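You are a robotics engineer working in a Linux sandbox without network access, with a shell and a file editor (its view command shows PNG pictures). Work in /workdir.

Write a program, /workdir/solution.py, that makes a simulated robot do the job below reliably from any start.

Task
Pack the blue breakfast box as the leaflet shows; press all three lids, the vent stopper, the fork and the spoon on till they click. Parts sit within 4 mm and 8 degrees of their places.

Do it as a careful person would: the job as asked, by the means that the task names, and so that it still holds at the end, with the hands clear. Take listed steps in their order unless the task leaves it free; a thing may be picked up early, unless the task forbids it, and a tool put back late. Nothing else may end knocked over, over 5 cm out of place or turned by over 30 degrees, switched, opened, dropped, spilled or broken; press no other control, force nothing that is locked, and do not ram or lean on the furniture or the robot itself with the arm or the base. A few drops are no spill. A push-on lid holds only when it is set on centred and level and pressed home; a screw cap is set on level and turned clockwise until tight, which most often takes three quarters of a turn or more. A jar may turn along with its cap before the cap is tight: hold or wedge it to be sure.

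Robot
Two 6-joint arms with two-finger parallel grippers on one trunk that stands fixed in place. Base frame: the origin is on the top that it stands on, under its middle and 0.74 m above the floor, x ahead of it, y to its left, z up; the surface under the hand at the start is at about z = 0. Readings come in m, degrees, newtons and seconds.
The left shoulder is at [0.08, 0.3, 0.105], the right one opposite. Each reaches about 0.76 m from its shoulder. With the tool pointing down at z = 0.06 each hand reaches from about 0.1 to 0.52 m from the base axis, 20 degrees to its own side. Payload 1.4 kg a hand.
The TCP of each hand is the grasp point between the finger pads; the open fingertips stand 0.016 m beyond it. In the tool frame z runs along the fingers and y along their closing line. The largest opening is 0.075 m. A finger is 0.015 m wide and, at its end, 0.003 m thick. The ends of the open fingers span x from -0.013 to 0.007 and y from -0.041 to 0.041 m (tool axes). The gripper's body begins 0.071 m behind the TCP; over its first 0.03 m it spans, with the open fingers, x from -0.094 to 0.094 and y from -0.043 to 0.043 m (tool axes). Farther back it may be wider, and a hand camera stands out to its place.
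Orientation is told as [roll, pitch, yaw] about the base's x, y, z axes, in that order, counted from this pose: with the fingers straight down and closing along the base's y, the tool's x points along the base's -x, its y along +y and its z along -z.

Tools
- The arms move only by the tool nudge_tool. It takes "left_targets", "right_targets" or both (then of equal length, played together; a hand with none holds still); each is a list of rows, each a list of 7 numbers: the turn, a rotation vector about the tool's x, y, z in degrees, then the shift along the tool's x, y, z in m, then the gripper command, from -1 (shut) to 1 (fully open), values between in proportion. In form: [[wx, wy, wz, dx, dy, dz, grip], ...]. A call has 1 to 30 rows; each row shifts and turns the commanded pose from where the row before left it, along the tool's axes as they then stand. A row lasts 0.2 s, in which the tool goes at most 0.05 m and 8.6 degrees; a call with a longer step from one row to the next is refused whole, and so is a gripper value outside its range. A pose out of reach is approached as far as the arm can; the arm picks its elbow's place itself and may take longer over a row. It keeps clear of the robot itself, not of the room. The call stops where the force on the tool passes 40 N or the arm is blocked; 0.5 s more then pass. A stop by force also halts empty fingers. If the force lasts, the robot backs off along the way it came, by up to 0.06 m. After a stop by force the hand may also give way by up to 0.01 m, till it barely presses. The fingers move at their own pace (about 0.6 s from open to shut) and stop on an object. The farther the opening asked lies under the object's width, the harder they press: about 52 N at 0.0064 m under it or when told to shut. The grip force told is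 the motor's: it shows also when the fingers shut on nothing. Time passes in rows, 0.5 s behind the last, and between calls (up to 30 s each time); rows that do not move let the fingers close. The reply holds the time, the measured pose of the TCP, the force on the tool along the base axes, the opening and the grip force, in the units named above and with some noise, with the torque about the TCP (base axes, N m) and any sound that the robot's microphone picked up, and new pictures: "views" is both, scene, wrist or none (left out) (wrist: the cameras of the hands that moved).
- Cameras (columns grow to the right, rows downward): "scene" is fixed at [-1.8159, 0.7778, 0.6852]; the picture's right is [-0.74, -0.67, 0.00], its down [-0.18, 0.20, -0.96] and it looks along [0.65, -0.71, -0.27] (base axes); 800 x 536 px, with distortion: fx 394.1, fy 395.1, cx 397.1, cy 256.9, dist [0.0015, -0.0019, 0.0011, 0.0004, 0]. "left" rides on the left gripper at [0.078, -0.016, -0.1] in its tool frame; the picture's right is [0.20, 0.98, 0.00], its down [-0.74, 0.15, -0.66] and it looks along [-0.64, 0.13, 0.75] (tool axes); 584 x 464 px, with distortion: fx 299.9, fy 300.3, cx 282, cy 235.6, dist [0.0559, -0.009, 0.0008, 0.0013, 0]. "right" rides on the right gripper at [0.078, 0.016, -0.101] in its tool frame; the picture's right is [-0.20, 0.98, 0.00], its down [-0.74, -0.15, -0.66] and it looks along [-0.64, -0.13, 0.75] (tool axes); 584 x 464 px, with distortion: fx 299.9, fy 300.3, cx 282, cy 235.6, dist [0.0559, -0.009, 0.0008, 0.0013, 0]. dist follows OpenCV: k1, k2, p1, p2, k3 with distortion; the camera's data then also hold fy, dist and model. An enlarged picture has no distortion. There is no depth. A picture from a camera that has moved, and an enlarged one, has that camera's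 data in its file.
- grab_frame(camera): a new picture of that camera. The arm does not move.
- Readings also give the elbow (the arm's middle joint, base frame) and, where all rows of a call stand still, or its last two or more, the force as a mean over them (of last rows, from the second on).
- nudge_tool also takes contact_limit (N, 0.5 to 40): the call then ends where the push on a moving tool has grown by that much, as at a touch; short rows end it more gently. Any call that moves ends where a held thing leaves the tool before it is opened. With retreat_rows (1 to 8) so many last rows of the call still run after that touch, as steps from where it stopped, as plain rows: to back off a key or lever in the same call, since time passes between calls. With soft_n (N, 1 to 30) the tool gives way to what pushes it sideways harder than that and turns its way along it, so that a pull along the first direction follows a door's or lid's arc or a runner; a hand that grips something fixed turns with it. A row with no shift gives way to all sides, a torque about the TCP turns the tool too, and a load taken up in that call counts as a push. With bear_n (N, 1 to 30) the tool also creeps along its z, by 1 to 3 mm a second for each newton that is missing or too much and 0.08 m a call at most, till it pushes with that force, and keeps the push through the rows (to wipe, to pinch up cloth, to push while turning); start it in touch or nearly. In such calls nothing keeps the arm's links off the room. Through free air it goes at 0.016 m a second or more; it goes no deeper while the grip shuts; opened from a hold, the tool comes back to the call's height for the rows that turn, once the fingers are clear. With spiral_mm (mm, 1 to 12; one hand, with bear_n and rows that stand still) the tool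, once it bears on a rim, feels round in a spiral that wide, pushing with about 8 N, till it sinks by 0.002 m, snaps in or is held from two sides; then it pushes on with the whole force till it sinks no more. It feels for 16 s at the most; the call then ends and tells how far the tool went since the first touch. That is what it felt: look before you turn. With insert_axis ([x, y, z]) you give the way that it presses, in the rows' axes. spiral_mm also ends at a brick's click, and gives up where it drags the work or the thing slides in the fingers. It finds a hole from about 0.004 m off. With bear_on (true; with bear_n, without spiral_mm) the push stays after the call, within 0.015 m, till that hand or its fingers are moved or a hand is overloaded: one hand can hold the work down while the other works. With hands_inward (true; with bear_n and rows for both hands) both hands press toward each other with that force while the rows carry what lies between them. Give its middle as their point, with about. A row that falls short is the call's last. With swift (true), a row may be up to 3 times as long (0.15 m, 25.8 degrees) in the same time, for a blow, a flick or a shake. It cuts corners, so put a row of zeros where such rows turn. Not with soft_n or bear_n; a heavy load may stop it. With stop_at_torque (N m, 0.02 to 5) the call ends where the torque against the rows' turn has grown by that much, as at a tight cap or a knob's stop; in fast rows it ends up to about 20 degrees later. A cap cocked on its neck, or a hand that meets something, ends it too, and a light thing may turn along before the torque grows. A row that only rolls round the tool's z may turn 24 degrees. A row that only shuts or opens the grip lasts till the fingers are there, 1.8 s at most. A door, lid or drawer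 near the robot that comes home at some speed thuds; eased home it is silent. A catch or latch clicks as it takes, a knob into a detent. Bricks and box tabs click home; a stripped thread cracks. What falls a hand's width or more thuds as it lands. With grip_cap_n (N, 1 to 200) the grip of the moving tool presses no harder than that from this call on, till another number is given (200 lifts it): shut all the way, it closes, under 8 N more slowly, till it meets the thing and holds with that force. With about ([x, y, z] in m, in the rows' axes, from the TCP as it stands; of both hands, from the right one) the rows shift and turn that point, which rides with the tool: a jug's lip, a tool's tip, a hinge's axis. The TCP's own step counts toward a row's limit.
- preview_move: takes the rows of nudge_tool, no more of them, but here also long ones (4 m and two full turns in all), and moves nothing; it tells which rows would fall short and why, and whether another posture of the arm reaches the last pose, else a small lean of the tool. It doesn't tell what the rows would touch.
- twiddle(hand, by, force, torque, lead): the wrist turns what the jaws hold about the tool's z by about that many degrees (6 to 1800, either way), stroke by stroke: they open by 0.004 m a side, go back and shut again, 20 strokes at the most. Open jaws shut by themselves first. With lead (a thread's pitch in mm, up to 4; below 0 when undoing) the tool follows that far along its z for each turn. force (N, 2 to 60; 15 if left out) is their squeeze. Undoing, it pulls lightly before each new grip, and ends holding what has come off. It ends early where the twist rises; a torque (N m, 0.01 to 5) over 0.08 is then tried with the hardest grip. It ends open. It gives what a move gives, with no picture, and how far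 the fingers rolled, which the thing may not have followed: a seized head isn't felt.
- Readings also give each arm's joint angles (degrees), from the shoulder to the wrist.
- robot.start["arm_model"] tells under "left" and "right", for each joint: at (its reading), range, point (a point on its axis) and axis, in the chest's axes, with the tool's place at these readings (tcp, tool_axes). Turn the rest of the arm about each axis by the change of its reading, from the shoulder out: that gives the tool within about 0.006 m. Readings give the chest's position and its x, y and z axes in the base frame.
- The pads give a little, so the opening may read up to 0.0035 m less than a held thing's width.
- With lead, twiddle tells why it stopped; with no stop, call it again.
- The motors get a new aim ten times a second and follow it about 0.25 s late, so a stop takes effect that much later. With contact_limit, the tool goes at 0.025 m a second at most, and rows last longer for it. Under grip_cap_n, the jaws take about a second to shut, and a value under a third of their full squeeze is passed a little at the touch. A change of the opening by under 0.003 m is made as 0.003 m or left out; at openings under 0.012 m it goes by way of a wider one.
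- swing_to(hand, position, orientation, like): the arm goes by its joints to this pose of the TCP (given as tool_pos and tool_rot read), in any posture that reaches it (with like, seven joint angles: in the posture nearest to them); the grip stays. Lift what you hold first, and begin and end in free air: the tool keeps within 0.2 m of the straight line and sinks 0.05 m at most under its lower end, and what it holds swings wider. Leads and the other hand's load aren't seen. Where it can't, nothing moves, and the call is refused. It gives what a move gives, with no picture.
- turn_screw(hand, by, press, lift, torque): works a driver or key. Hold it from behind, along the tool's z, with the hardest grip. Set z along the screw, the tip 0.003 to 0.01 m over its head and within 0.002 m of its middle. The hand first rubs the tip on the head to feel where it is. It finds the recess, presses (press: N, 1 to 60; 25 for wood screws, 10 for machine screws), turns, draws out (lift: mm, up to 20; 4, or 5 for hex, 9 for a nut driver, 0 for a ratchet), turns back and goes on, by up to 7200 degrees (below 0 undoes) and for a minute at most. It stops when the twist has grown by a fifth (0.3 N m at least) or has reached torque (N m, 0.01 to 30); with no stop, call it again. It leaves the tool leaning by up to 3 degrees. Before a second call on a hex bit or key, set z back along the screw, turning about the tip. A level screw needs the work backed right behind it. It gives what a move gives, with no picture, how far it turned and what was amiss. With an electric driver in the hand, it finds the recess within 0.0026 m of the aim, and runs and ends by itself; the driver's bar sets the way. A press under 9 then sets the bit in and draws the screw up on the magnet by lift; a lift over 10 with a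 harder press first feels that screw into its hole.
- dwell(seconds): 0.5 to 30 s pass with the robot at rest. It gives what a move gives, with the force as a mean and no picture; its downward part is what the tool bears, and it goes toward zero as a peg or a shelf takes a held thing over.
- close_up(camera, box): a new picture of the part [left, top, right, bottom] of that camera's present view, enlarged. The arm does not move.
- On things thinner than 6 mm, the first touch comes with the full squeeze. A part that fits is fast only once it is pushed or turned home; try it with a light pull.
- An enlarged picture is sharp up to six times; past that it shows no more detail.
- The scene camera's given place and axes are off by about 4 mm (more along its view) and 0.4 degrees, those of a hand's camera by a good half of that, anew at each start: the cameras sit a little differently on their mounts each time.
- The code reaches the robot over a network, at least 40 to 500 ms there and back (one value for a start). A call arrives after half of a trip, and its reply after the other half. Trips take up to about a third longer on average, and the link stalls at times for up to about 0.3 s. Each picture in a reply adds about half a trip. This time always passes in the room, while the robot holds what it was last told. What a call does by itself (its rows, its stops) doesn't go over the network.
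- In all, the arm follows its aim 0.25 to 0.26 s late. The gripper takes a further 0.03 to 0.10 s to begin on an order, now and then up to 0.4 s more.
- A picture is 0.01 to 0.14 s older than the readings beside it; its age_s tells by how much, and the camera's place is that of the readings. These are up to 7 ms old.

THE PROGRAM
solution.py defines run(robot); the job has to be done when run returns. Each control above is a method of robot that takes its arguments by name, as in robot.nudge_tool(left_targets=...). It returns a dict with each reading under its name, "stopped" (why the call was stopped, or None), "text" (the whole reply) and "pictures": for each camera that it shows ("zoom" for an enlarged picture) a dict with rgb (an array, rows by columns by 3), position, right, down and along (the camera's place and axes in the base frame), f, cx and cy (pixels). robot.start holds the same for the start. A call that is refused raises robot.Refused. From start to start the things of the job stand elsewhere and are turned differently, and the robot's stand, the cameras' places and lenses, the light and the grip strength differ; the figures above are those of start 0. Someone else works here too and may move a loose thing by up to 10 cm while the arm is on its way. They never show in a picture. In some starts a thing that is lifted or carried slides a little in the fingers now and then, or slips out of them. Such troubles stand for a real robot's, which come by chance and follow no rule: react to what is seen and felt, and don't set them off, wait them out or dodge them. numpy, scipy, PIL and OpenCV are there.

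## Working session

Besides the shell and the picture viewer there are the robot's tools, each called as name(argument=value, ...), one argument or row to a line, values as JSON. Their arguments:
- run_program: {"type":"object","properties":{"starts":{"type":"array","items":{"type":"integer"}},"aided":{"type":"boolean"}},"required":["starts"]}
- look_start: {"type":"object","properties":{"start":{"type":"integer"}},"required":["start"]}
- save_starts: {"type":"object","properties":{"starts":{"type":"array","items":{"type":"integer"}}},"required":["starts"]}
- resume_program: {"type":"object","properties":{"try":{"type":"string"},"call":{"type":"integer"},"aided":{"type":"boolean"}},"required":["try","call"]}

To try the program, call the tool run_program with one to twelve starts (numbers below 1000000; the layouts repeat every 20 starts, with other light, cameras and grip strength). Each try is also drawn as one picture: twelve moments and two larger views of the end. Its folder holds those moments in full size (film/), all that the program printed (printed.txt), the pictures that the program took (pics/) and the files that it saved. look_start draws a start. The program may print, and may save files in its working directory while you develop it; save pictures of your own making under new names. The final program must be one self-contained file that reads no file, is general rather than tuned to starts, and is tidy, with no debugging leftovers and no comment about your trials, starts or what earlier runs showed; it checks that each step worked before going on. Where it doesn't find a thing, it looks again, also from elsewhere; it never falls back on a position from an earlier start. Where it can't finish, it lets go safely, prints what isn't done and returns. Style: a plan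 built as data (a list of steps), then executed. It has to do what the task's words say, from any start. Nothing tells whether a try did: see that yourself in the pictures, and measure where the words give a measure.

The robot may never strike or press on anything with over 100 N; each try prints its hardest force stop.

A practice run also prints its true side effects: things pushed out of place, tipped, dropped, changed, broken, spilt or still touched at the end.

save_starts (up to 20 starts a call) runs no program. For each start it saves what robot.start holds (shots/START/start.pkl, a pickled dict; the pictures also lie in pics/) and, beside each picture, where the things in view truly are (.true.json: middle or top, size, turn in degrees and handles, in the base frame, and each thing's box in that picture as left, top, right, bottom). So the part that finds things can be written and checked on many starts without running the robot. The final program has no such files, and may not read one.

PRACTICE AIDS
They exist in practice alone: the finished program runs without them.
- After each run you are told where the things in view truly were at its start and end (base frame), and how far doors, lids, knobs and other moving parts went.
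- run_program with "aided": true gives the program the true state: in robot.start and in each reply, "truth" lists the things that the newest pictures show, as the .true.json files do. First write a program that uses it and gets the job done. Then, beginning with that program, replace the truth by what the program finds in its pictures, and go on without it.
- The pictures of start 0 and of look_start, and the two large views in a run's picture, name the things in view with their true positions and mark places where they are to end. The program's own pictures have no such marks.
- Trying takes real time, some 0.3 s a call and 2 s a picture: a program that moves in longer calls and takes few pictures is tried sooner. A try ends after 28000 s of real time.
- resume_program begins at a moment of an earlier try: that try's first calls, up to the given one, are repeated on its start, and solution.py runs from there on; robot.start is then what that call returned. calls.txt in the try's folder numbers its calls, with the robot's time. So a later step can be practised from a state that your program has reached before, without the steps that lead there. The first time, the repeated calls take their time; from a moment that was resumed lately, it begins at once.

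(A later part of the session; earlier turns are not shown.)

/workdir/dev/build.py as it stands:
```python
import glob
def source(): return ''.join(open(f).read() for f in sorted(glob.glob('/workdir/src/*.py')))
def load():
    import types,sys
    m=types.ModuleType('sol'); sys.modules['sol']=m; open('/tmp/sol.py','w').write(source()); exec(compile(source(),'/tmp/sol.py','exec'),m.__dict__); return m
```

run_program(
  starts=[522,523,524,525,526,527,528,529,530,531,532,533],
)

```text
start 522: the program ran to its end; ended at 968 s after 510 calls; force stops 0; side effects: none; picture: runs/152_start522/film.png
truly, at the start (base frame, m): blue breakfast box middle [0.327, -0.044, 0.028], turned -98.0 degrees; long divider middle [0.404, 0.128, 0.033], turned -90.0 degrees; green dip pot middle [0.151, 0.164, 0.018], turned 115.0 degrees; red dip pot middle [0.234, 0.295, 0.028], turned -90.0 degrees; toasted sandwich middle [0.34, 0.293, 0.026], turned 19.0 degrees; toasted sandwich middle [0.181, 0.005, 0.016], turned -160.0 degrees; green pot lid middle [0.314, 0.21, 0.015], turned -90.0 degrees; red pot lid middle [0.332, 0.384, 0.015], turned -77.0 degrees; box lid middle [0.381, -0.314, 0.026], turned -94.0 degrees; orange fork middle [0.212, -0.285, 0.023], turned -94.0 degrees; orange spoon middle [0.272, -0.289, 0.023], turned -94.0 degrees; grey packing board middle [0.344, 0.235, 0.013], turned -90.0 degrees; black packing board middle [0.319, -0.339, 0.009], turned -94.0 degrees; leaflet middle [0.6, -0.051, 0.133], turned -90.0 degrees; napkin middle [0.326, -0.62, 0.024], its own corners [[0.333, -0.635, 0.001], [0.389, -0.701, 0.005], [0.402, -0.629, 0.031], [0.207, -0.533, 0.003]], 23% lying open
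truly, at the end (base frame, m): blue breakfast box middle [0.327, -0.045, 0.028], turned -98.0 degrees; long divider middle [0.324, -0.066, 0.027], turned -98.0 degrees; toasted sandwich middle [0.306, -0.004, 0.02], turned -97.0 degrees; red pot lid middle [0.288, -0.098, 0.037], turned 158.0 degrees; box lid middle [0.327, -0.045, 0.064], turned -98.0 degrees; orange vent stopper middle [0.317, -0.118, 0.063], turned -122.0 degrees; orange fork middle [0.285, -0.038, 0.068], turned -98.0 degrees; orange spoon middle [0.37, -0.05, 0.068], turned -98.0 degrees; napkin middle [0.326, -0.62, 0.024], its own corners [[0.333, -0.635, 0.001], [0.389, -0.701, 0.005], [0.402, -0.629, 0.031], [0.207, -0.533, 0.003]], 23% lying open; black packing board middle [0.319, -0.339, 0.009], turned -94.0 degrees; grey packing board middle [0.344, 0.235, 0.013], turned -90.0 degrees

start 523: the program ran to its end; ended at 1166 s after 637 calls; force stops 0; side effects: none; picture: runs/152_start523/film.png
truly, at the start (base frame, m): blue breakfast box middle [0.281, -0.025, 0.028], turned -107.0 degrees; long divider middle [0.354, 0.178, 0.033], turned -90.0 degrees; green dip pot middle [0.382, 0.473, 0.021], turned 175.0 degrees; red dip pot middle [0.184, 0.345, 0.028], turned -90.0 degrees; toasted sandwich middle [0.405, 0.367, 0.026], turned -7.0 degrees; toasted sandwich middle [0.373, 0.291, 0.026], turned -170.0 degrees; green pot lid middle [0.264, 0.26, 0.015], turned -90.0 degrees; red pot lid middle [0.131, 0.182, 0.012], turned 78.0 degrees; box lid middle [0.342, -0.275, 0.026], turned -88.0 degrees; orange vent stopper middle [0.131, -0.12, 0.009], turned 8.0 degrees; orange fork middle [0.172, -0.264, 0.023], turned -88.0 degrees; orange spoon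 middle [0.232, -0.262, 0.023], turned -88.0 degrees; grey packing board middle [0.294, 0.285, 0.013], turned -90.0 degrees; black packing board middle [0.283, -0.307, 0.009], turned -88.0 degrees; leaflet middle [0.566, -0.034, 0.133], turned -91.0 degrees; napkin middle [0.276, -0.57, 0.024], its own corners [[0.283, -0.585, 0.001], [0.339, -0.651, 0.005], [0.352, -0.579, 0.031], [0.157, -0.483, 0.003]], 23% lying open
truly, at the end (base frame, m): blue breakfast box middle [0.28, -0.026, 0.028], turned -107.0 degrees; long divider middle [0.273, -0.047, 0.027], turned -107.0 degrees; green dip pot middle [0.293, -0.091, 0.022], turned -119.0 degrees; toasted sandwich middle [0.265, 0.017, 0.02], turned -107.0 degrees; toasted sandwich middle [0.317, 0.002, 0.02], turned -107.0 degrees; box lid middle [0.28, -0.026, 0.064], turned -107.0 degrees; orange vent stopper middle [0.259, -0.097, 0.063], turned 123.0 degrees; orange fork middle [0.239, -0.014, 0.068], turned -107.0 degrees; orange spoon middle [0.321, -0.038, 0.068], turned -107.0 degrees; napkin middle [0.276, -0.57, 0.024], its own corners [[0.283, -0.585, 0.001], [0.339, -0.651, 0.005], [0.352, -0.579, 0.031], [0.157, -0.483, 0.003]], 23% lying open; black packing board middle [0.283, -0.307, 0.009], turned -88.0 degrees; grey packing board middle [0.294, 0.285, 0.013], turned -90.0 degrees

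start 524: the program ran to its end; ended at 1174 s after 601 calls; force stops 0; side effects: none; picture: runs/152_start524/film.png
truly, at the start (base frame, m): blue breakfast box middle [0.322, 0.031, 0.028], turned -73.0 degrees; long divider middle [0.404, 0.228, 0.033], turned -90.0 degrees; red dip pot middle [0.234, 0.395, 0.028], turned -90.0 degrees; toasted sandwich middle [0.451, 0.381, 0.026], turned -62.0 degrees; toasted sandwich middle [0.306, 0.483, 0.026], turned -41.0 degrees; green pot lid middle [0.314, 0.31, 0.015], turned -90.0 degrees; red pot lid middle [0.019, 0.147, 0.005], turned 150.0 degrees; box lid middle [0.404, -0.225, 0.026], turned -90.0 degrees; orange vent stopper middle [0.446, -0.073, 0.009], turned -44.0 degrees; orange fork middle [0.234, -0.209, 0.023], turned -90.0 degrees; orange spoon middle [0.294, -0.208, 0.023], turned -90.0 degrees; grey packing board middle [0.344, 0.335, 0.013], turned -90.0 degrees; black packing board middle [0.344, -0.255, 0.009], turned -90.0 degrees; napkin middle [0.326, -0.52, 0.024], its own corners [[0.333, -0.535, 0.001], [0.389, -0.601, 0.005], [0.402, -0.529, 0.031], [0.207, -0.433, 0.003]], 23% lying open; leaflet middle [0.617, 0.02, 0.133], turned -91.0 degrees; blue cooling board middle [0.384, -0.27, -0.264], turned -90.0 degrees
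truly, at the end (base frame, m): blue breakfast box middle [0.324, 0.03, 0.028], turned -73.0 degrees; long divider middle [0.33, 0.01, 0.027], turned -73.0 degrees; toasted sandwich middle [0.339, 0.075, 0.02], turned 108.0 degrees; toasted sandwich middle [0.287, 0.06, 0.02], turned -73.0 degrees; green pot lid middle [0.369, -0.015, 0.037], turned 46.0 degrees; box lid middle [0.324, 0.03, 0.064], turned -73.0 degrees; orange vent stopper middle [0.346, -0.04, 0.063], turned 167.0 degrees; orange fork middle [0.283, 0.018, 0.068], turned -73.0 degrees; orange spoon middle [0.365, 0.043, 0.068], turned -73.0 degrees; napkin middle [0.326, -0.52, 0.024], its own corners [[0.333, -0.535, 0.001], [0.389, -0.601, 0.005], [0.402, -0.529, 0.031], [0.207, -0.433, 0.003]], 23% lying open; grey packing board middle [0.344, 0.335, 0.013], turned -90.0 degrees; black packing board middle [0.344, -0.255, 0.009], turned -90.0 degrees

start 525: the program ran to its end; ended at 1063 s after 523 calls; force stops 0; side effects: none; picture: runs/152_start525/film.png
truly, at the start (base frame, m): blue breakfast box middle [0.341, -0.057, 0.028], turned -98.0 degrees; long divider middle [0.404, 0.128, 0.033], turned -90.0 degrees; short divider middle [0.259, 0.13, 0.033], turned 0.0 degrees; green dip pot middle [0.385, 0.295, 0.028], turned -43.0 degrees; red dip pot middle [0.234, 0.295, 0.028], turned -90.0 degrees; toasted sandwich middle [0.484, 0.338, 0.026], turned 50.0 degrees; toasted sandwich middle [0.334, 0.4, 0.023], turned -78.0 degrees; green pot lid middle [0.314, 0.21, 0.015], turned -90.0 degrees; red pot lid middle [0.134, 0.182, 0.005], turned -126.0 degrees; box lid middle [0.378, -0.319, 0.026], turned -88.0 degrees; orange fork middle [0.207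, -0.31, 0.023], turned -88.0 degrees; orange spoon middle [0.267, -0.307, 0.023], turned -88.0 degrees; grey packing board middle [0.344, 0.235, 0.013], turned -90.0 degrees; black packing board middle [0.319, -0.352, 0.009], turned -88.0 degrees; leaflet middle [0.607, -0.068, 0.133], turned -87.0 degrees; napkin middle [0.326, -0.62, 0.024], its own corners [[0.333, -0.635, 0.001], [0.389, -0.701, 0.005], [0.402, -0.629, 0.031], [0.207, -0.533, 0.003]], 23% lying open
truly, at the end (base frame, m): blue breakfast box middle [0.339, -0.061, 0.028], turned -99.0 degrees; long divider middle [0.336, -0.082, 0.027], turned -99.0 degrees; green dip pot middle [0.362, -0.123, 0.022], turned 52.0 degrees; toasted sandwich middle [0.371, -0.027, 0.02], turned -98.0 degrees; toasted sandwich middle [0.319, -0.022, 0.02], turned 82.0 degrees; box lid middle [0.339, -0.061, 0.064], turned -99.0 degrees; orange vent stopper middle [0.328, -0.134, 0.063], turned 174.0 degrees; orange fork middle [0.297, -0.054, 0.068], turned -99.0 degrees; orange spoon middle [0.382, -0.066, 0.068], turned -98.0 degrees; napkin middle [0.326, -0.62, 0.024], its own corners [[0.333, -0.635, 0.001], [0.389, -0.701, 0.005], [0.402, -0.629, 0.031], [0.207, -0.533, 0.003]], 23% lying open; black packing board middle [0.319, -0.352, 0.009], turned -88.0 degrees; grey packing board middle [0.344, 0.235, 0.013], turned -90.0 degrees

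start 526: the program ran to its end; ended at 999 s after 526 calls; force stops 0; side effects: none; picture: runs/152_start526/film.png
truly, at the start (base frame, m): blue breakfast box middle [0.286, 0.203, 0.028], turned -90.0 degrees; long divider middle [0.354, 0.378, 0.033], turned -90.0 degrees; short divider middle [0.209, 0.38, 0.033], turned 0.0 degrees; green dip pot middle [0.101, 0.532, 0.018], turned 6.0 degrees; red dip pot middle [0.184, 0.545, 0.028], turned -90.0 degrees; toasted sandwich middle [0.461, 0.559, 0.023], turned 127.0 degrees; toasted sandwich middle [0.358, 0.567, 0.026], turned -105.0 degrees; green pot lid middle [0.264, 0.46, 0.015], turned -90.0 degrees; red pot lid middle [0.397, 0.431, 0.015], turned -2.0 degrees; box lid middle [0.391, -0.117, 0.026], turned 167.0 degrees; orange fork middle [0.172, -0.039, 0.023], turned -93.0 degrees; orange spoon middle [0.231, -0.042, 0.023], turned -93.0 degrees; napkin middle [0.276, -0.37, 0.024], its own corners [[0.283, -0.385, 0.001], [0.339, -0.451, 0.005], [0.352, -0.379, 0.031], [0.157, -0.283, 0.003]], 23% lying open; grey packing board middle [0.294, 0.485, 0.013], turned -90.0 degrees; black packing board middle [0.279, -0.091, 0.009], turned -93.0 degrees
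truly, at the end (base frame, m): blue breakfast box middle [0.285, 0.205, 0.028], turned -91.0 degrees; long divider middle [0.285, 0.183, 0.027], turned -91.0 degrees; short divider middle [0.285, 0.148, 0.027], turned -90.0 degrees; green dip pot middle [0.314, 0.146, 0.022], turned 20.0 degrees; red dip pot middle [0.255, 0.147, 0.022], turned 115.0 degrees; toasted sandwich middle [0.258, 0.241, 0.02], turned -91.0 degrees; toasted sandwich middle [0.312, 0.242, 0.02], turned 90.0 degrees; green pot lid middle [0.314, 0.146, 0.037], turned -33.0 degrees; box lid middle [0.285, 0.205, 0.064], turned -91.0 degrees; orange vent stopper middle [0.285, 0.131, 0.063], turned 60.0 degrees; orange fork middle [0.243, 0.206, 0.068], turned -90.0 degrees; orange spoon middle [0.328, 0.205, 0.068], turned -91.0 degrees; grey packing board middle [0.294, 0.485, 0.013], turned -90.0 degrees; napkin middle [0.276, -0.37, 0.024], its own corners [[0.283, -0.385, 0.001], [0.339, -0.451, 0.005], [0.352, -0.379, 0.031], [0.157, -0.283, 0.003]], 23% lying open

start 527: the program ran to its end; ended at 955 s after 521 calls; force stops 0; side effects: none; picture: runs/152_start527/film.png
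truly, at the start (base frame, m): blue breakfast box middle [0.305, 0.029, 0.028], turned -91.0 degrees; long divider middle [0.404, 0.228, 0.033], turned -90.0 degrees; green dip pot middle [0.436, 0.117, 0.018], turned 69.0 degrees; red dip pot middle [0.234, 0.395, 0.028], turned -90.0 degrees; toasted sandwich middle [0.404, 0.295, 0.026], turned -135.0 degrees; toasted sandwich middle [0.344, 0.469, 0.026], turned -10.0 degrees; green pot lid middle [0.314, 0.31, 0.015], turned -90.0 degrees; red pot lid middle [0.039, 0.113, 0.005], turned -37.0 degrees; box lid middle [0.404, -0.225, 0.026], turned -90.0 degrees; orange fork middle [0.234, -0.209, 0.023], turned -90.0 degrees; orange spoon middle [0.294, -0.208, 0.023], turned -90.0 degrees; grey packing board middle [0.344, 0.335, 0.013], turned -90.0 degrees; black packing board middle [0.344, -0.255, 0.009], turned -90.0 degrees; napkin middle [0.326, -0.52, 0.024], its own corners [[0.333, -0.535, 0.001], [0.389, -0.601, 0.005], [0.402, -0.529, 0.031], [0.207, -0.433, 0.003]], 23% lying open; leaflet middle [0.609, 0.065, 0.133], turned -89.0 degrees; blue cooling board middle [0.384, -0.27, -0.264], turned -90.0 degrees
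truly, at the end (base frame, m): blue breakfast box middle [0.304, 0.031, 0.028], turned -91.0 degrees; long divider middle [0.304, 0.009, 0.027], turned -91.0 degrees; green dip pot middle [0.334, -0.028, 0.022], turned 131.0 degrees; toasted sandwich middle [0.333, 0.067, 0.02], turned 89.0 degrees; toasted sandwich middle [0.278, 0.067, 0.02], turned -91.0 degrees; green pot lid middle [0.334, -0.028, 0.037], turned -137.0 degrees; box lid middle [0.304, 0.031, 0.064], turned -91.0 degrees; orange vent stopper middle [0.302, -0.043, 0.063], turned 74.0 degrees; orange fork middle [0.261, 0.032, 0.068], turned -91.0 degrees; orange spoon middle [0.347, 0.03, 0.068], turned -91.0 degrees; napkin middle [0.326, -0.52, 0.024], its own corners [[0.333, -0.535, 0.001], [0.389, -0.601, 0.005], [0.402, -0.529, 0.031], [0.207, -0.433, 0.003]], 23% lying open; grey packing board middle [0.344, 0.335, 0.013], turned -90.0 degrees; black packing board middle [0.344, -0.255, 0.009], turned -90.0 degrees

start 528: the program ran to its end; ended at 918 s after 527 calls; force stops 0; side effects: none; picture: runs/152_start528/film.png
truly, at the start (base frame, m): blue breakfast box middle [0.301, -0.072, 0.028], turned -95.0 degrees; long divider middle [0.404, 0.128, 0.033], turned -90.0 degrees; short divider middle [0.259, 0.13, 0.033], turned 0.0 degrees; green dip pot middle [0.385, 0.397, 0.024], turned 157.0 degrees; red dip pot middle [0.234, 0.295, 0.028], turned -90.0 degrees; toasted sandwich middle [0.22, 0.391, 0.025], turned 165.0 degrees; toasted sandwich middle [0.493, 0.198, 0.026], turned 165.0 degrees; green pot lid middle [0.314, 0.21, 0.015], turned -90.0 degrees; red pot lid middle [0.189, 0.091, 0.011], turned 85.0 degrees; box lid middle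 [0.384, -0.321, 0.026], turned -91.0 degrees; orange fork middle [0.214, -0.303, 0.023], turned -91.0 degrees; orange spoon middle [0.274, -0.304, 0.023], turned -91.0 degrees; grey packing board middle [0.344, 0.235, 0.013], turned -90.0 degrees; black packing board middle [0.324, -0.351, 0.009], turned -91.0 degrees; leaflet middle [0.596, -0.06, 0.133], turned -90.0 degrees; napkin middle [0.326, -0.62, 0.024], its own corners [[0.333, -0.635, 0.001], [0.389, -0.701, 0.005], [0.402, -0.629, 0.031], [0.207, -0.533, 0.003]], 23% lying open
truly, at the end (base frame, m): blue breakfast box middle [0.301, -0.073, 0.028], turned -95.0 degrees; long divider middle [0.298, -0.095, 0.027], turned -95.0 degrees; green dip pot middle [0.327, -0.134, 0.022], turned 48.0 degrees; toasted sandwich middle [0.332, -0.037, 0.02], turned 86.0 degrees; box lid middle [0.301, -0.073, 0.064], turned -95.0 degrees; orange vent stopper middle [0.295, -0.147, 0.063], turned -96.0 degrees; orange fork middle [0.258, -0.069, 0.068], turned -95.0 degrees; orange spoon middle [0.344, -0.076, 0.068], turned -94.0 degrees; napkin middle [0.326, -0.62, 0.024], its own corners [[0.333, -0.635, 0.001], [0.389, -0.701, 0.005], [0.402, -0.629, 0.031], [0.207, -0.533, 0.003]], 23% lying open; black packing board middle [0.324, -0.351, 0.009], turned -91.0 degrees; grey packing board middle [0.344, 0.235, 0.013], turned -90.0 degrees

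start 529: the program ran to its end; ended at 1090 s after 570 calls; force stops 0; side effects: none; picture: runs/152_start529/film.png
truly, at the start (base frame, m): blue breakfast box middle [0.334, -0.075, 0.028], turned -84.0 degrees; long divider middle [0.404, 0.128, 0.033], turned -90.0 degrees; short divider middle [0.259, 0.13, 0.033], turned 0.0 degrees; green dip pot middle [0.31, 0.072, 0.024], turned 130.0 degrees; red dip pot middle [0.234, 0.295, 0.028], turned -90.0 degrees; toasted sandwich middle [0.139, 0.161, 0.016], turned 44.0 degrees; toasted sandwich middle [0.342, 0.306, 0.026], turned -93.0 degrees; red pot lid middle [0.416, 0.279, 0.015], turned -73.0 degrees; box lid middle [0.404, -0.325, 0.026], turned -90.0 degrees; orange fork middle [0.234, -0.309, 0.023], turned -90.0 degrees; orange spoon middle [0.294, -0.308, 0.023], turned -90.0 degrees; grey packing board middle [0.344, 0.235, 0.013], turned -90.0 degrees; black packing board middle [0.344, -0.355, 0.009], turned -90.0 degrees; beech toast board middle [0.316, 0.22, -0.137], turned -90.0 degrees; white salad board middle [0.316, -0.36, -0.158], turned -90.0 degrees; avocado slice middle [0.261, -0.28, -0.147], turned -93.0 degrees
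truly, at the end (base frame, m): blue breakfast box middle [0.333, -0.077, 0.028], turned -84.0 degrees; long divider middle [0.335, -0.098, 0.027], turned -84.0 degrees; toasted sandwich middle [0.303, -0.044, 0.02], turned 97.0 degrees; red pot lid middle [0.31, -0.138, 0.037], turned 156.0 degrees; box lid middle [0.333, -0.077, 0.064], turned -84.0 degrees; orange vent stopper middle [0.341, -0.151, 0.063], turned -79.0 degrees; orange fork middle [0.291, -0.081, 0.068], turned -84.0 degrees; orange spoon middle [0.376, -0.072, 0.068], turned -84.0 degrees; napkin middle [0.326, -0.62, 0.024], its own corners [[0.333, -0.635, 0.001], [0.389, -0.701, 0.005], [0.402, -0.629, 0.031], [0.207, -0.533, 0.003]], 23% lying open; black packing board middle [0.344, -0.355, 0.009], turned -90.0 degrees; tomato slice middle [0.273, -0.457, -0.148], turned -40.0 degrees; grey packing board middle [0.344, 0.235, 0.013], turned -90.0 degrees; tomato slice middle [0.273, -0.375, -0.148], turned -90.0 degrees; white salad board middle [0.316, -0.36, -0.158], turned -90.0 degrees; avocado slice middle [0.261, -0.28, -0.147], turned -93.0 degrees

start 530: the program ran to its end; ended at 988 s after 515 calls; force stops 0; side effects: none; picture: runs/152_start530/film.png
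truly, at the start (base frame, m): blue breakfast box middle [0.333, -0.009, 0.028], turned -91.0 degrees; long divider middle [0.404, 0.178, 0.033], turned -90.0 degrees; short divider middle [0.259, 0.18, 0.033], turned 0.0 degrees; green dip pot middle [0.175, 0.222, 0.023], turned -60.0 degrees; red dip pot middle [0.234, 0.345, 0.028], turned -90.0 degrees; toasted sandwich middle [0.48, 0.363, 0.026], turned -103.0 degrees; toasted sandwich middle [0.34, 0.355, 0.026], turned -24.0 degrees; red pot lid middle [0.196, 0.132, 0.011], turned 121.0 degrees; box lid middle [0.392, -0.255, 0.026], turned -94.0 degrees; orange fork middle [0.224, -0.228, 0.023], turned -94.0 degrees; orange spoon middle [0.284, -0.232, 0.023], turned -94.0 degrees; grey packing board middle [0.344, 0.285, 0.013], turned -90.0 degrees; black packing board middle [0.331, -0.281, 0.009], turned -94.0 degrees; napkin middle [0.326, -0.57, 0.024], its own corners [[0.333, -0.585, 0.001], [0.389, -0.651, 0.005], [0.402, -0.579, 0.031], [0.207, -0.483, 0.003]], 23% lying open; leaflet middle [0.602, 0.003, 0.133], turned -89.0 degrees
truly, at the end (base frame, m): blue breakfast box middle [0.332, -0.01, 0.028], turned -91.0 degrees; long divider middle [0.332, -0.031, 0.027], turned -91.0 degrees; toasted sandwich middle [0.36, 0.028, 0.02], turned 89.0 degrees; toasted sandwich middle [0.306, 0.028, 0.02], turned -91.0 degrees; box lid middle [0.332, -0.01, 0.064], turned -91.0 degrees; orange vent stopper middle [0.331, -0.084, 0.063], turned -100.0 degrees; orange fork middle [0.289, -0.009, 0.068], turned -91.0 degrees; orange spoon middle [0.375, -0.01, 0.068], turned -91.0 degrees; napkin middle [0.326, -0.57, 0.024], its own corners [[0.333, -0.585, 0.001], [0.389, -0.651, 0.005],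 [0.402, -0.579, 0.031], [0.207, -0.483, 0.003]], 23% lying open; black packing board middle [0.331, -0.281, 0.009], turned -94.0 degrees; grey packing board middle [0.344, 0.285, 0.013], turned -90.0 degrees

start 531: the program ran to its end; ended at 918 s after 508 calls; force stops 0; side effects: none; picture: runs/152_start531/film.png
truly, at the start (base frame, m): blue breakfast box middle [0.343, -0.059, 0.028], turned -98.0 degrees; long divider middle [0.404, 0.128, 0.033], turned -90.0 degrees; short divider middle [0.259, 0.13, 0.033], turned 0.0 degrees; green dip pot middle [0.165, 0.127, 0.018], turned -106.0 degrees; red dip pot middle [0.234, 0.295, 0.028], turned -90.0 degrees; toasted sandwich middle [0.278, 0.374, 0.026], turned -165.0 degrees; toasted sandwich middle [0.475, 0.237, 0.026], turned -1.0 degrees; box lid middle [0.394, -0.329, 0.026], turned -93.0 degrees; orange fork middle [0.225, -0.305, 0.023], turned -93.0 degrees; orange spoon middle [0.285, -0.307, 0.023], turned -93.0 degrees; grey packing board middle [0.344, 0.235, 0.013], turned -90.0 degrees; black packing board middle [0.332, -0.356, 0.009], turned -93.0 degrees; leaflet middle [0.609, -0.047, 0.133], turned -90.0 degrees; napkin middle [0.326, -0.62, 0.024], its own corners [[0.333, -0.635, 0.001], [0.389, -0.701, 0.005], [0.402, -0.629, 0.031], [0.207, -0.533, 0.003]], 23% lying open; black parts board middle [0.384, 0.25, -0.271], turned -90.0 degrees; blue cooling board middle [0.384, -0.37, -0.264], turned -90.0 degrees
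truly, at the end (base frame, m): blue breakfast box middle [0.344, -0.058, 0.028], turned -99.0 degrees; long divider middle [0.34, -0.08, 0.027], turned -99.0 degrees; toasted sandwich middle [0.322, -0.017, 0.02], turned 82.0 degrees; toasted sandwich middle [0.376, -0.024, 0.02], turned -98.0 degrees; box lid middle [0.344, -0.058, 0.064], turned -99.0 degrees; orange vent stopper middle [0.332, -0.131, 0.063], turned 91.0 degrees; orange fork middle [0.301, -0.051, 0.068], turned -99.0 degrees; orange spoon middle [0.386, -0.064, 0.068], turned -99.0 degrees; napkin middle [0.326, -0.62, 0.024], its own corners [[0.333, -0.635, 0.001], [0.389, -0.701, 0.005], [0.402, -0.629, 0.031], [0.207, -0.533, 0.003]], 23% lying open; black packing board middle [0.332, -0.356, 0.009], turned -93.0 degrees; grey packing board middle [0.344, 0.235, 0.013], turned -90.0 degrees

start 532: the program ran to its end; ended at 910 s after 533 calls; force stops 0; side effects: none; picture: runs/152_start532/film.png
truly, at the start (base frame, m): blue breakfast box middle [0.346, 0.05, 0.028], turned -88.0 degrees; long divider middle [0.404, 0.228, 0.033], turned -90.0 degrees; short divider middle [0.259, 0.23, 0.033], turned 0.0 degrees; toasted sandwich middle [0.349, 0.49, 0.025], turned 141.0 degrees; toasted sandwich middle [0.483, 0.318, 0.026], turned 20.0 degrees; green pot lid middle [0.314, 0.31, 0.015], turned -90.0 degrees; box lid middle [0.391, -0.204, 0.026], turned -90.0 degrees; orange vent stopper middle [0.331, -0.343, 0.019], turned -141.0 degrees; grey packing board middle [0.344, 0.335, 0.013], turned -90.0 degrees; black packing board middle [0.331, -0.235, 0.009], turned -90.0 degrees; napkin middle [0.326, -0.52, 0.024], its own corners [[0.333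, -0.535, 0.001], [0.389, -0.601, 0.005], [0.402, -0.529, 0.031], [0.207, -0.433, 0.003]], 23% lying open; leaflet middle [0.613, 0.026, 0.133], turned -92.0 degrees; blue cooling board middle [0.384, -0.27, -0.264], turned -90.0 degrees; black parts board middle [0.384, 0.35, -0.271], turned -90.0 degrees
truly, at the end (base frame, m): blue breakfast box middle [0.348, 0.048, 0.028], turned -89.0 degrees; long divider middle [0.347, 0.027, 0.027], turned -89.0 degrees; toasted sandwich middle [0.319, 0.086, 0.02], turned -89.0 degrees; toasted sandwich middle [0.373, 0.087, 0.02], turned -89.0 degrees; green pot lid middle [0.38, -0.008, 0.037], turned -12.0 degrees; box lid middle [0.348, 0.048, 0.064], turned -89.0 degrees; orange vent stopper middle [0.349, -0.025, 0.063], turned 17.0 degrees; orange fork middle [0.305, 0.048, 0.068], turned -89.0 degrees; orange spoon middle [0.391, 0.05, 0.068], turned -89.0 degrees; napkin middle [0.326, -0.52, 0.024], its own corners [[0.333, -0.535, 0.001], [0.389, -0.601, 0.005], [0.402, -0.529, 0.031], [0.207, -0.433, 0.003]], 23% lying open; grey packing board middle [0.344, 0.335, 0.013], turned -90.0 degrees; black packing board middle [0.331, -0.235, 0.009], turned -90.0 degrees

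start 533: the program ran to its end; ended at 873 s after 476 calls; force stops 0; side effects: none; picture: runs/152_start533/film.png
truly, at the start (base frame, m): blue breakfast box middle [0.344, 0.14, 0.028], turned -90.0 degrees; long divider middle [0.404, 0.328, 0.033], turned -90.0 degrees; short divider middle [0.259, 0.33, 0.033], turned 0.0 degrees; green dip pot middle [0.452, 0.211, 0.018], turned -44.0 degrees; red dip pot middle [0.234, 0.495, 0.028], turned -90.0 degrees; toasted sandwich middle [0.456, 0.479, 0.026], turned 20.0 degrees; toasted sandwich middle [0.202, 0.235, 0.016], turned 86.0 degrees; green pot lid middle [0.314, 0.41, 0.015], turned -90.0 degrees; red pot lid middle [0.483, 0.4, 0.015], turned 87.0 degrees; box lid middle [0.439, -0.186, 0.026], turned -89.0 degrees; orange vent stopper middle [0.212, 0.031, 0.009], turned -47.0 degrees; orange fork middle [0.234, -0.109, 0.023], turned -90.0 degrees; orange spoon middle [0.294, -0.108, 0.023], turned -90.0 degrees; napkin middle [0.326, -0.42, 0.024], its own corners [[0.333, -0.435, 0.001], [0.389, -0.501, 0.005], [0.402, -0.429, 0.031], [0.207, -0.333, 0.003]], 23% lying open; grey packing board middle [0.344, 0.435, 0.013], turned -90.0 degrees; black packing board middle [0.344, -0.155, 0.009], turned -90.0 degrees
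truly, at the end (base frame, m): blue breakfast box middle [0.343, 0.14, 0.028], turned -90.0 degrees; long divider middle [0.343, 0.119, 0.027], turned -90.0 degrees; green dip pot middle [0.372, 0.082, 0.022], turned -119.0 degrees; toasted sandwich middle [0.314, 0.178, 0.02], turned -90.0 degrees; green pot lid middle [0.372, 0.082, 0.037], turned -161.0 degrees; red pot lid middle [0.314, 0.081, 0.037], turned 15.0 degrees; box lid middle [0.343, 0.14, 0.064], turned -89.0 degrees; orange vent stopper middle [0.343, 0.066, 0.063], turned -134.0 degrees; orange fork middle [0.299, 0.14, 0.068], turned -90.0 degrees; orange spoon middle [0.386, 0.141, 0.068], turned -89.0 degrees; napkin middle [0.326, -0.42, 0.024], its own corners [[0.333, -0.435, 0.001], [0.389, -0.501, 0.005], [0.402, -0.429, 0.031], [0.207, -0.333, 0.003]], 23% lying open; grey packing board middle [0.344, 0.435, 0.013], turned -90.0 degrees
```

```bash
cd /workdir; for r in runs/152_*; do echo "$r: printed=[$(cat $r/printed.txt | tr '\n' '|' | cut -c1-200)] snaps=$(grep -c -i 'snap\|click' $r/calls.txt) left=$(grep -c 'left the tool' $r/calls.txt) thud=$(grep -c -i 'thud' $r/calls.txt)"; done; head -5 runs/152_start522/calls.txt | cut -c1-250; ls runs/152_start522
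```

```text
runs/152_start522: printed=[] snaps=0 left=0 thud=0
runs/152_start523: printed=[] snaps=0 left=0 thud=0
runs/152_start524: printed=[] snaps=0 left=0 thud=0
runs/152_start525: printed=[] snaps=0 left=0 thud=0
runs/152_start526: printed=[] snaps=0 left=0 thud=0
runs/152_start527: printed=[] snaps=0 left=0 thud=0
runs/152_start528: printed=[] snaps=0 left=0 thud=0
runs/152_start529: printed=[] snaps=0 left=0 thud=0
runs/152_start530: printed=[] snaps=0 left=0 thud=0
runs/152_start531: printed=[] snaps=0 left=0 thud=0
runs/152_start532: printed=[] snaps=0 left=0 thud=0
runs/152_start533: printed=[] snaps=0 left=0 thud=0
1 4.0 s nudge_tool
2 4.2 s close_up
3 6.8 s nudge_tool
4 6.9 s close_up
5 9.1 s nudge_tool
calls.txt
film
film.png
pics
printed.txt
solution.py
```

```bash
cd /workdir && cat dev/wrap.py dev/stub.py dev/rp.py; cat lg sm
```

```text
"""Runs the built program with a log."""
import os; os.environ['OMP_NUM_THREADS']=os.environ['OPENBLAS_NUM_THREADS']='1'
import sys,time,traceback,pickle,numpy as np,cv2
cv2.setNumThreads(1)
import build,rec
np.set_printoptions(precision=1,suppress=True,linewidth=200)
NAMES={'box':'breakfast box','first sandwich':'sandwich','second sandwich':'sandwich','red pot':'red dip pot','green pot':'green dip pot','stopper':'vent stopper'}
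def wrap(angle,period=2*np.pi): return (angle+period/2)%period-period/2
def consts(S):
    out={n:v for n,v in vars(S).items() if isinstance(v,S.Shape)}; out.update({'K'+n:k for n,k in S.KINDS.items()}); return out
def dump(S,packer,robot,name):
    ids={id(v):n for n,v in consts(S).items()}; ids[id(robot)]='robot'
    class P(pickle.Pickler):
        def persistent_id(s,o):
            if isinstance(o,S.View): return 'none'
            if isinstance(o,tuple) and len(o)==2 and isinstance(o[1],np.ndarray) and o[1].size>1e5 and o[1].ndim==3: return 'none'
            if isinstance(o,dict) and 'pictures' in o: return 'reply'
            return ids.get(id(o))
    P(open(name,'wb')).dump(packer)
def undump(S,robot,name):
    c=consts(S); c.update(robot=robot,none=None,reply=robot.start)
    class U(pickle.Unpickler):
        def persistent_load(s,n): return c[n]
    out=U(open(name,'rb')).load()
    for a in out[0].arms:
        if a.__dict__.get('stances',0) is None: del a.__dict__['stances']
    return out
def hook(S,robot,f,states=True):
    U=np.r_[[S.DEG]*3,[S.MM]*3]
    def fmt(w):
        if isinstance(w,S.Guess): return 'm%.2f s%.0f'%(w.match,w.seen*1000)
        if isinstance(w,np.ndarray) and w.shape==(6,): return '['+' '.join('%.1f'%x for x in w/U)+']'
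        if isinstance(w,float): return '%.3g'%w
        if isinstance(w,tuple) and w and w[0]=='truth': return versus(*w[1:])
        return str(w)
    def true(thing,T):
        c=[t for t in robot.truth or [] if t['name'].endswith(NAMES.get(thing.name,thing.name))]
        return min(c,key=lambda t:S.norm(np.array(t['centre'])-T[:3,3])) if c else None
    def versus(thing,T,box):
        M=T@S.shift(*thing.kind.shape.middle); e=S.inverse(box.pose)@M; per=thing.kind.period
        out='est(%.1f %.1f %.1f %.1f)'%(*e[:3,3]*1000,wrap(S.yaw_of(e),per/1.999)/S.DEG if per else 0)
        a,b=true(thing,M),true(box,box.pose)
        if a and b:
            y=b['yaw']*S.DEG; y+=np.pi*(abs(wrap(y-S.yaw_of(box.pose)))>2)
            p=S.apply(S.inverse(S.shift(*b['centre'])@S.shift(z=-0.028)@S.spin(2,y)),np.array(a['centre']))[0]*1000
            out+=' true(%.1f %.1f %.1f %.0f t%.0f)'%(*p,wrap(a['yaw']-b['yaw'],90) if per else 0,a['tilt'])
        return out
    def note(*w): print('#%d/%d'%(robot.n,robot.npic),*map(fmt,w),file=f,flush=True)
    S.note=note; send=S.Arm.send
    def logged(arm,rows,**o):
        r=send(arm,rows,**o); R=arm.reply; extra={k:v for k,v in R.items() if k not in('text','pictures','stopped','t','truth','stops so far') and not k.startswith(('left_','right_','chest','stopped in')) and 'joints allow' not in k and 'head pan' not in k}
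        print('   .%d %s n%d'%(robot.n,arm.hand[0],len(rows)),' '.join('%s=%s'%(k[:4],v) for k,v in o.items() if k not in('touching','insert_axis')),np.array(arm.reading('tool_pos'))*1000,'F',np.array(arm.reading('ft_force')).round(),'w%.1f g%.0f'%(arm.reading('width')*1000,arm.reading('gripper_force')),(r or '').replace('stopped in ','').replace('the force on the tool ','')[:70],str(extra or '')[:300],file=f,flush=True)
        return r
    S.Arm.send=logged
    do=S.Packer.do
    def saved(packer,step):
        note('STEP',step.part)
        if states: dump(S,(packer,S.PLAN.index(step)),robot,'state_%d.pkl'%robot.n)
        return do(packer,step)
    S.Packer.do=saved
import os
def inject(S,drops):
    """part:x,y,z,yaw,pitch,roll : lets the part go there, relative to its seat."""
    drops=[(d.split(':')[0].replace('_',' '),np.array(d.split(':')[1].split(','),float)) for d in drops]; put=S.Packer.put
    def dropping(p,carry,step):
        d=next((d for d in drops if d[0]==step.part),None)
        if d is None: return put(p,carry,step)
        drops.pop([e is d for e in drops].index(True)); arm=carry.arm; x,y,z,yaw,pitch,roll=np.r_[d[1],0,0,0][:6]; P=p.world[step.into].pose@step.pose
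        T=P@S.shift(x*S.MM,y*S.MM,z*S.MM)@S.spin(2,yaw*S.DEG)@S.spin(1,pitch*S.DEG)@S.spin(0,roll*S.DEG)@S.inverse(P)@carry.seat@S.inverse(arm.in_hand)
        p.travel(arm,arm.model.joints(S.shift(z=max(0,step.clear+15-z)*S.MM)@T)); arm.plumb(T)
        thing=arm.held; thing.pose=arm.tool@arm.in_hand; arm.held=None; arm.grip(arm.gripped+0.004); thing.lost=True; arm.rise(S.HOVER); raise S.Setback('DROPPED on purpose')
    S.Packer.put=dropping
def run(robot):
    S=build.load(); open('source.py','w').write(build.source()); robot=rec.Rec(robot); f=open('log.txt','w'); hook(S,robot,f)
    try:
        if robot.start['t']>1:
            def off(l):
                r=next(c[2] for c in rec.load('/workdir/runs/'+l[0])[1][:int(l[1])][::-1] if c[0]=='nudge_tool'); return sum(np.abs(np.subtract(r[k],robot.start[k])).sum() for k in ('left_tool_pos','right_tool_pos'))+abs(r['t']-robot.start['t'])*1e-3
            l=min((l.split() for l in open('/workdir/dev/resume.txt') if l.strip()),key=off); print(l,file=f)
            packer,i=undump(S,robot,'/workdir/runs/%s/state_%s.pkl'%(l[0],l[1]))
            if not hasattr(packer.world,'clutter'):
                W=packer.world; unknown=W.table*(1-W.bare)*(sum(S.footprint(*item) for item in W.shapes())==0); W.clutter=cv2.dilate(cv2.morphologyEx(unknown.astype(np.float32),cv2.MORPH_OPEN,np.ones((15,15))),np.ones((9,9)))
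            if len(l)>3: inject(S,l[3:])
            S.PLAN[:]=S.PLAN[i:i+int(l[2])]; packer.survey=lambda:None
            S.Packer.__new__=staticmethod(lambda *a:packer); S.Packer.__init__=lambda *a:None; S.Packer.survey=lambda s:None; del packer.survey
        elif 'truth' in robot.start and os.path.exists('/workdir/dev/drops.txt'):
            import fcntl
            with open('/workdir/dev/drops.txt','r+') as q:
                fcntl.flock(q,fcntl.LOCK_EX); L=q.read().splitlines(True); q.seek(0); q.truncate(); q.write(''.join(L[1:]))
            if L: print(L[0].split(),file=f); inject(S,L[0].split())
        S.run(robot)
    except Exception: traceback.print_exc(file=f); f.flush(); print(traceback.format_exc()[-300:])
import sys; sys.path.insert(0,'/workdir/dev')
from wrap import run
"""Replays a run from one of its saved states."""
from base import *
import wrap as W_
def replay(run,state,stop,out=sys.stdout):
    run='/workdir/runs/'+run; robot=rec.Replay(run,stop); robot.n=state; robot.npic=sum(1 for c in robot.calls[:state] if isinstance(c[2],dict) and c[2].get('pictures'))
    robot.start=next(c[2] for c in robot.calls[:state][::-1] if c[0]=='nudge_tool')
    W_.hook(S,robot,out,False); packer,i=W_.undump(S,robot,f'{run}/state_{state}.pkl')
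    robot.arms=packer.arms
    return robot,packer,i
def go(packer,i):
    try:
        for step in PLAN[i:]: packer.do(step)
    except (rec.End,DeadEnd) as e: print('end',e)
#!/bin/bash
# lg run from to [width] : log lines whose call number lies in the range
awk -v a=${2:-0} -v b=${3:-99999} '{s=$1; gsub(/[#.]/,"",s); split(s,n,"/"); if (s !~ /^[0-9]/ || (n[1]+0>=a && n[1]+0<=b)) print}' /workdir/runs/$1/log.txt | sed -E 's/  +/ /g; s/\[ /[/g; s/-0\.0/0/g; s/\.0\b//g; s/([0-9])\. /\1 /g; s/([0-9])\.\]/\1]/g' | cut -c1-${4:-200}
#!/bin/bash
# sm run... : setbacks, and the worst true offset at the last check of each part
for r in "$@"; do r=$(basename $r); echo "== $r $(cat /workdir/runs/$r/printed.txt)"; P="setback|found|Error|relay|pressed False|Stopped" W=100 /workdir/nl $r | tail -n +2 | sed -E "s/carry //; s/setback //; s/'//g; s/\/[0-9]+ / /" | tr '\n' ';'; echo
/workdir/py - <<PY
import re,numpy as np
S={'long divider':(22.1,0),'short divider':(57.5,0),'red pot':(58,-30.5),'green pot':(58,30.5),'red pot lid':(58,-30.5),'green pot lid':(58,30.5),'first sandwich':(-37.5,-27),'second sandwich':(-37.5,27),'stopper':(74,0),'fork':(0,-43),'spoon':(0,43)}
out={}
for l in open('/workdir/runs/$r/log.txt'):
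    if ' STEP ' in l: s=l.split(' STEP ')[1].strip()
    m=re.search(r'seated.*true\((\S+) (\S+)',l)
    if m: out.setdefault(s,[]).append('%.1f'%np.hypot(float(m[1])-S[s][0],float(m[2])-S[s][1]))
print('  ',' '.join(''.join(w[0] for w in k.split())+':'+'>'.join(v) for k,v in out.items()))
PY
done
```

View /workdir/runs/152_start523/film.png

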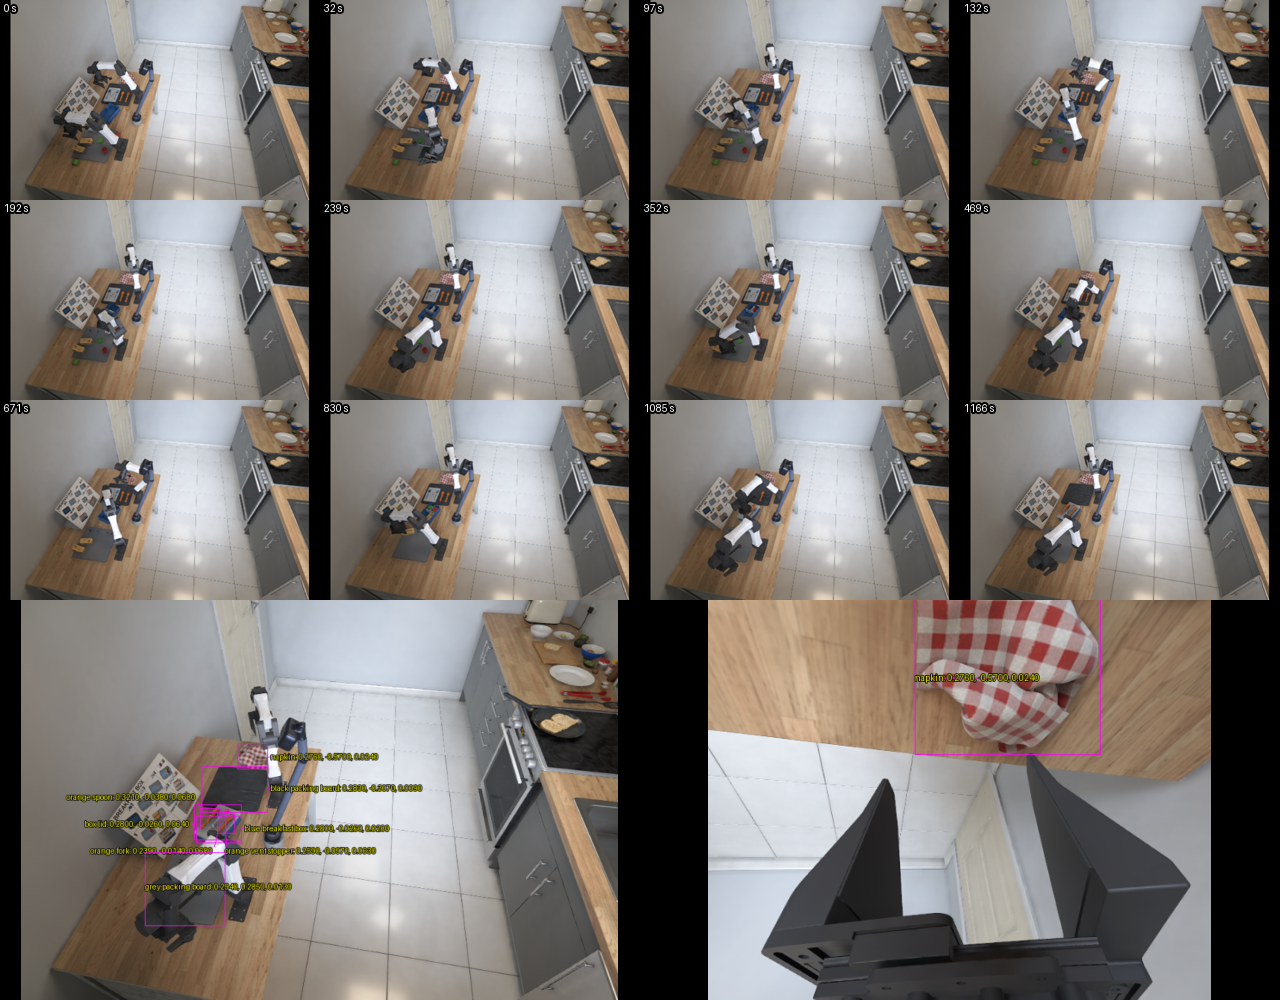

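```bash
cd /workdir && for r in runs/151_*; do echo "=== $r"; head -1 $r/log.txt; grep -n "DROPPED" $r/log.txt | head; cat $r/printed.txt; ls $r/state_* | tr '\n' ' ' | sed 's#runs/[^/]*/state_##g'; echo; done
```

```text
=== runs/151_start507
['red_pot_lid:-12,5,40', 'spoon:15,-15,35']
255:#203/60 setback DROPPED on purpose
Stopped, as the red pot lid is not to be seen. Not done: red pot lid, green pot lid, first sandwich, second sandwich, box lid, stopper, fork, spoon
106.pkl 138.pkl 167.pkl 34.pkl 72.pkl 
=== runs/151_start508
['green_pot_lid:-8,-8,40', 'fork:0,22,35']
361:#281/73 setback DROPPED on purpose
Stopped, as the green pot lid is not to be seen. Not done: green pot lid, first sandwich, second sandwich, box lid, stopper, fork, spoon
110.pkl 142.pkl 177.pkl 225.pkl 34.pkl 70.pkl 
=== runs/151_start510
['red_pot:-12,-10,67', 'stopper:-60,-20,40', 'spoon:40,20,35']
150:#121/42 setback DROPPED on purpose
Stopped, as no hand can take the red pot to its place. Not done: red pot, green pot, red pot lid, green pot lid, first sandwich, second sandwich, box lid, stopper, fork, spoon
106.pkl 34.pkl 70.pkl 
=== runs/151_start511
['first_sandwich:-30,10,66', 'second_sandwich:-40,-10,66', 'box_lid:60,-30,30,10']
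409:#316/89 setback DROPPED on purpose
501:#387/108 setback DROPPED on purpose
635:#499/135 setback DROPPED on purpose
Stopped, as the box lid is not to be seen. Not done: box lid, stopper, fork, spoon
109.pkl 140.pkl 207.pkl 251.pkl 301.pkl 34.pkl 371.pkl 480.pkl 482.pkl 484.pkl 486.pkl 70.pkl 
=== runs/151_start513
['green_pot:-25,0,67', 'box_lid:25,15,30', 'fork:20,-10,35']
188:#148/51 setback DROPPED on purpose
Stopped, as no hand can take the green pot to its place. Not done: green pot, red pot lid, green pot lid, first sandwich, second sandwich, box lid, stopper, fork, spoon
104.pkl 134.pkl 34.pkl 69.pkl 
=== runs/151_start516
['red_pot:-60,10,67', 'red_pot_lid:-50,0,40', 'stopper:-20,10,40']
148:#125/42 setback DROPPED on purpose
277:#225/68 setback DROPPED on purpose
828:#695/162 setback DROPPED on purpose
Stopped, as the stopper is not to be seen. Not done: stopper, fork, spoon
110.pkl 170.pkl 210.pkl 34.pkl 481.pkl 556.pkl 590.pkl 622.pkl 624.pkl 626.pkl 628.pkl 664.pkl 70.pkl 
```

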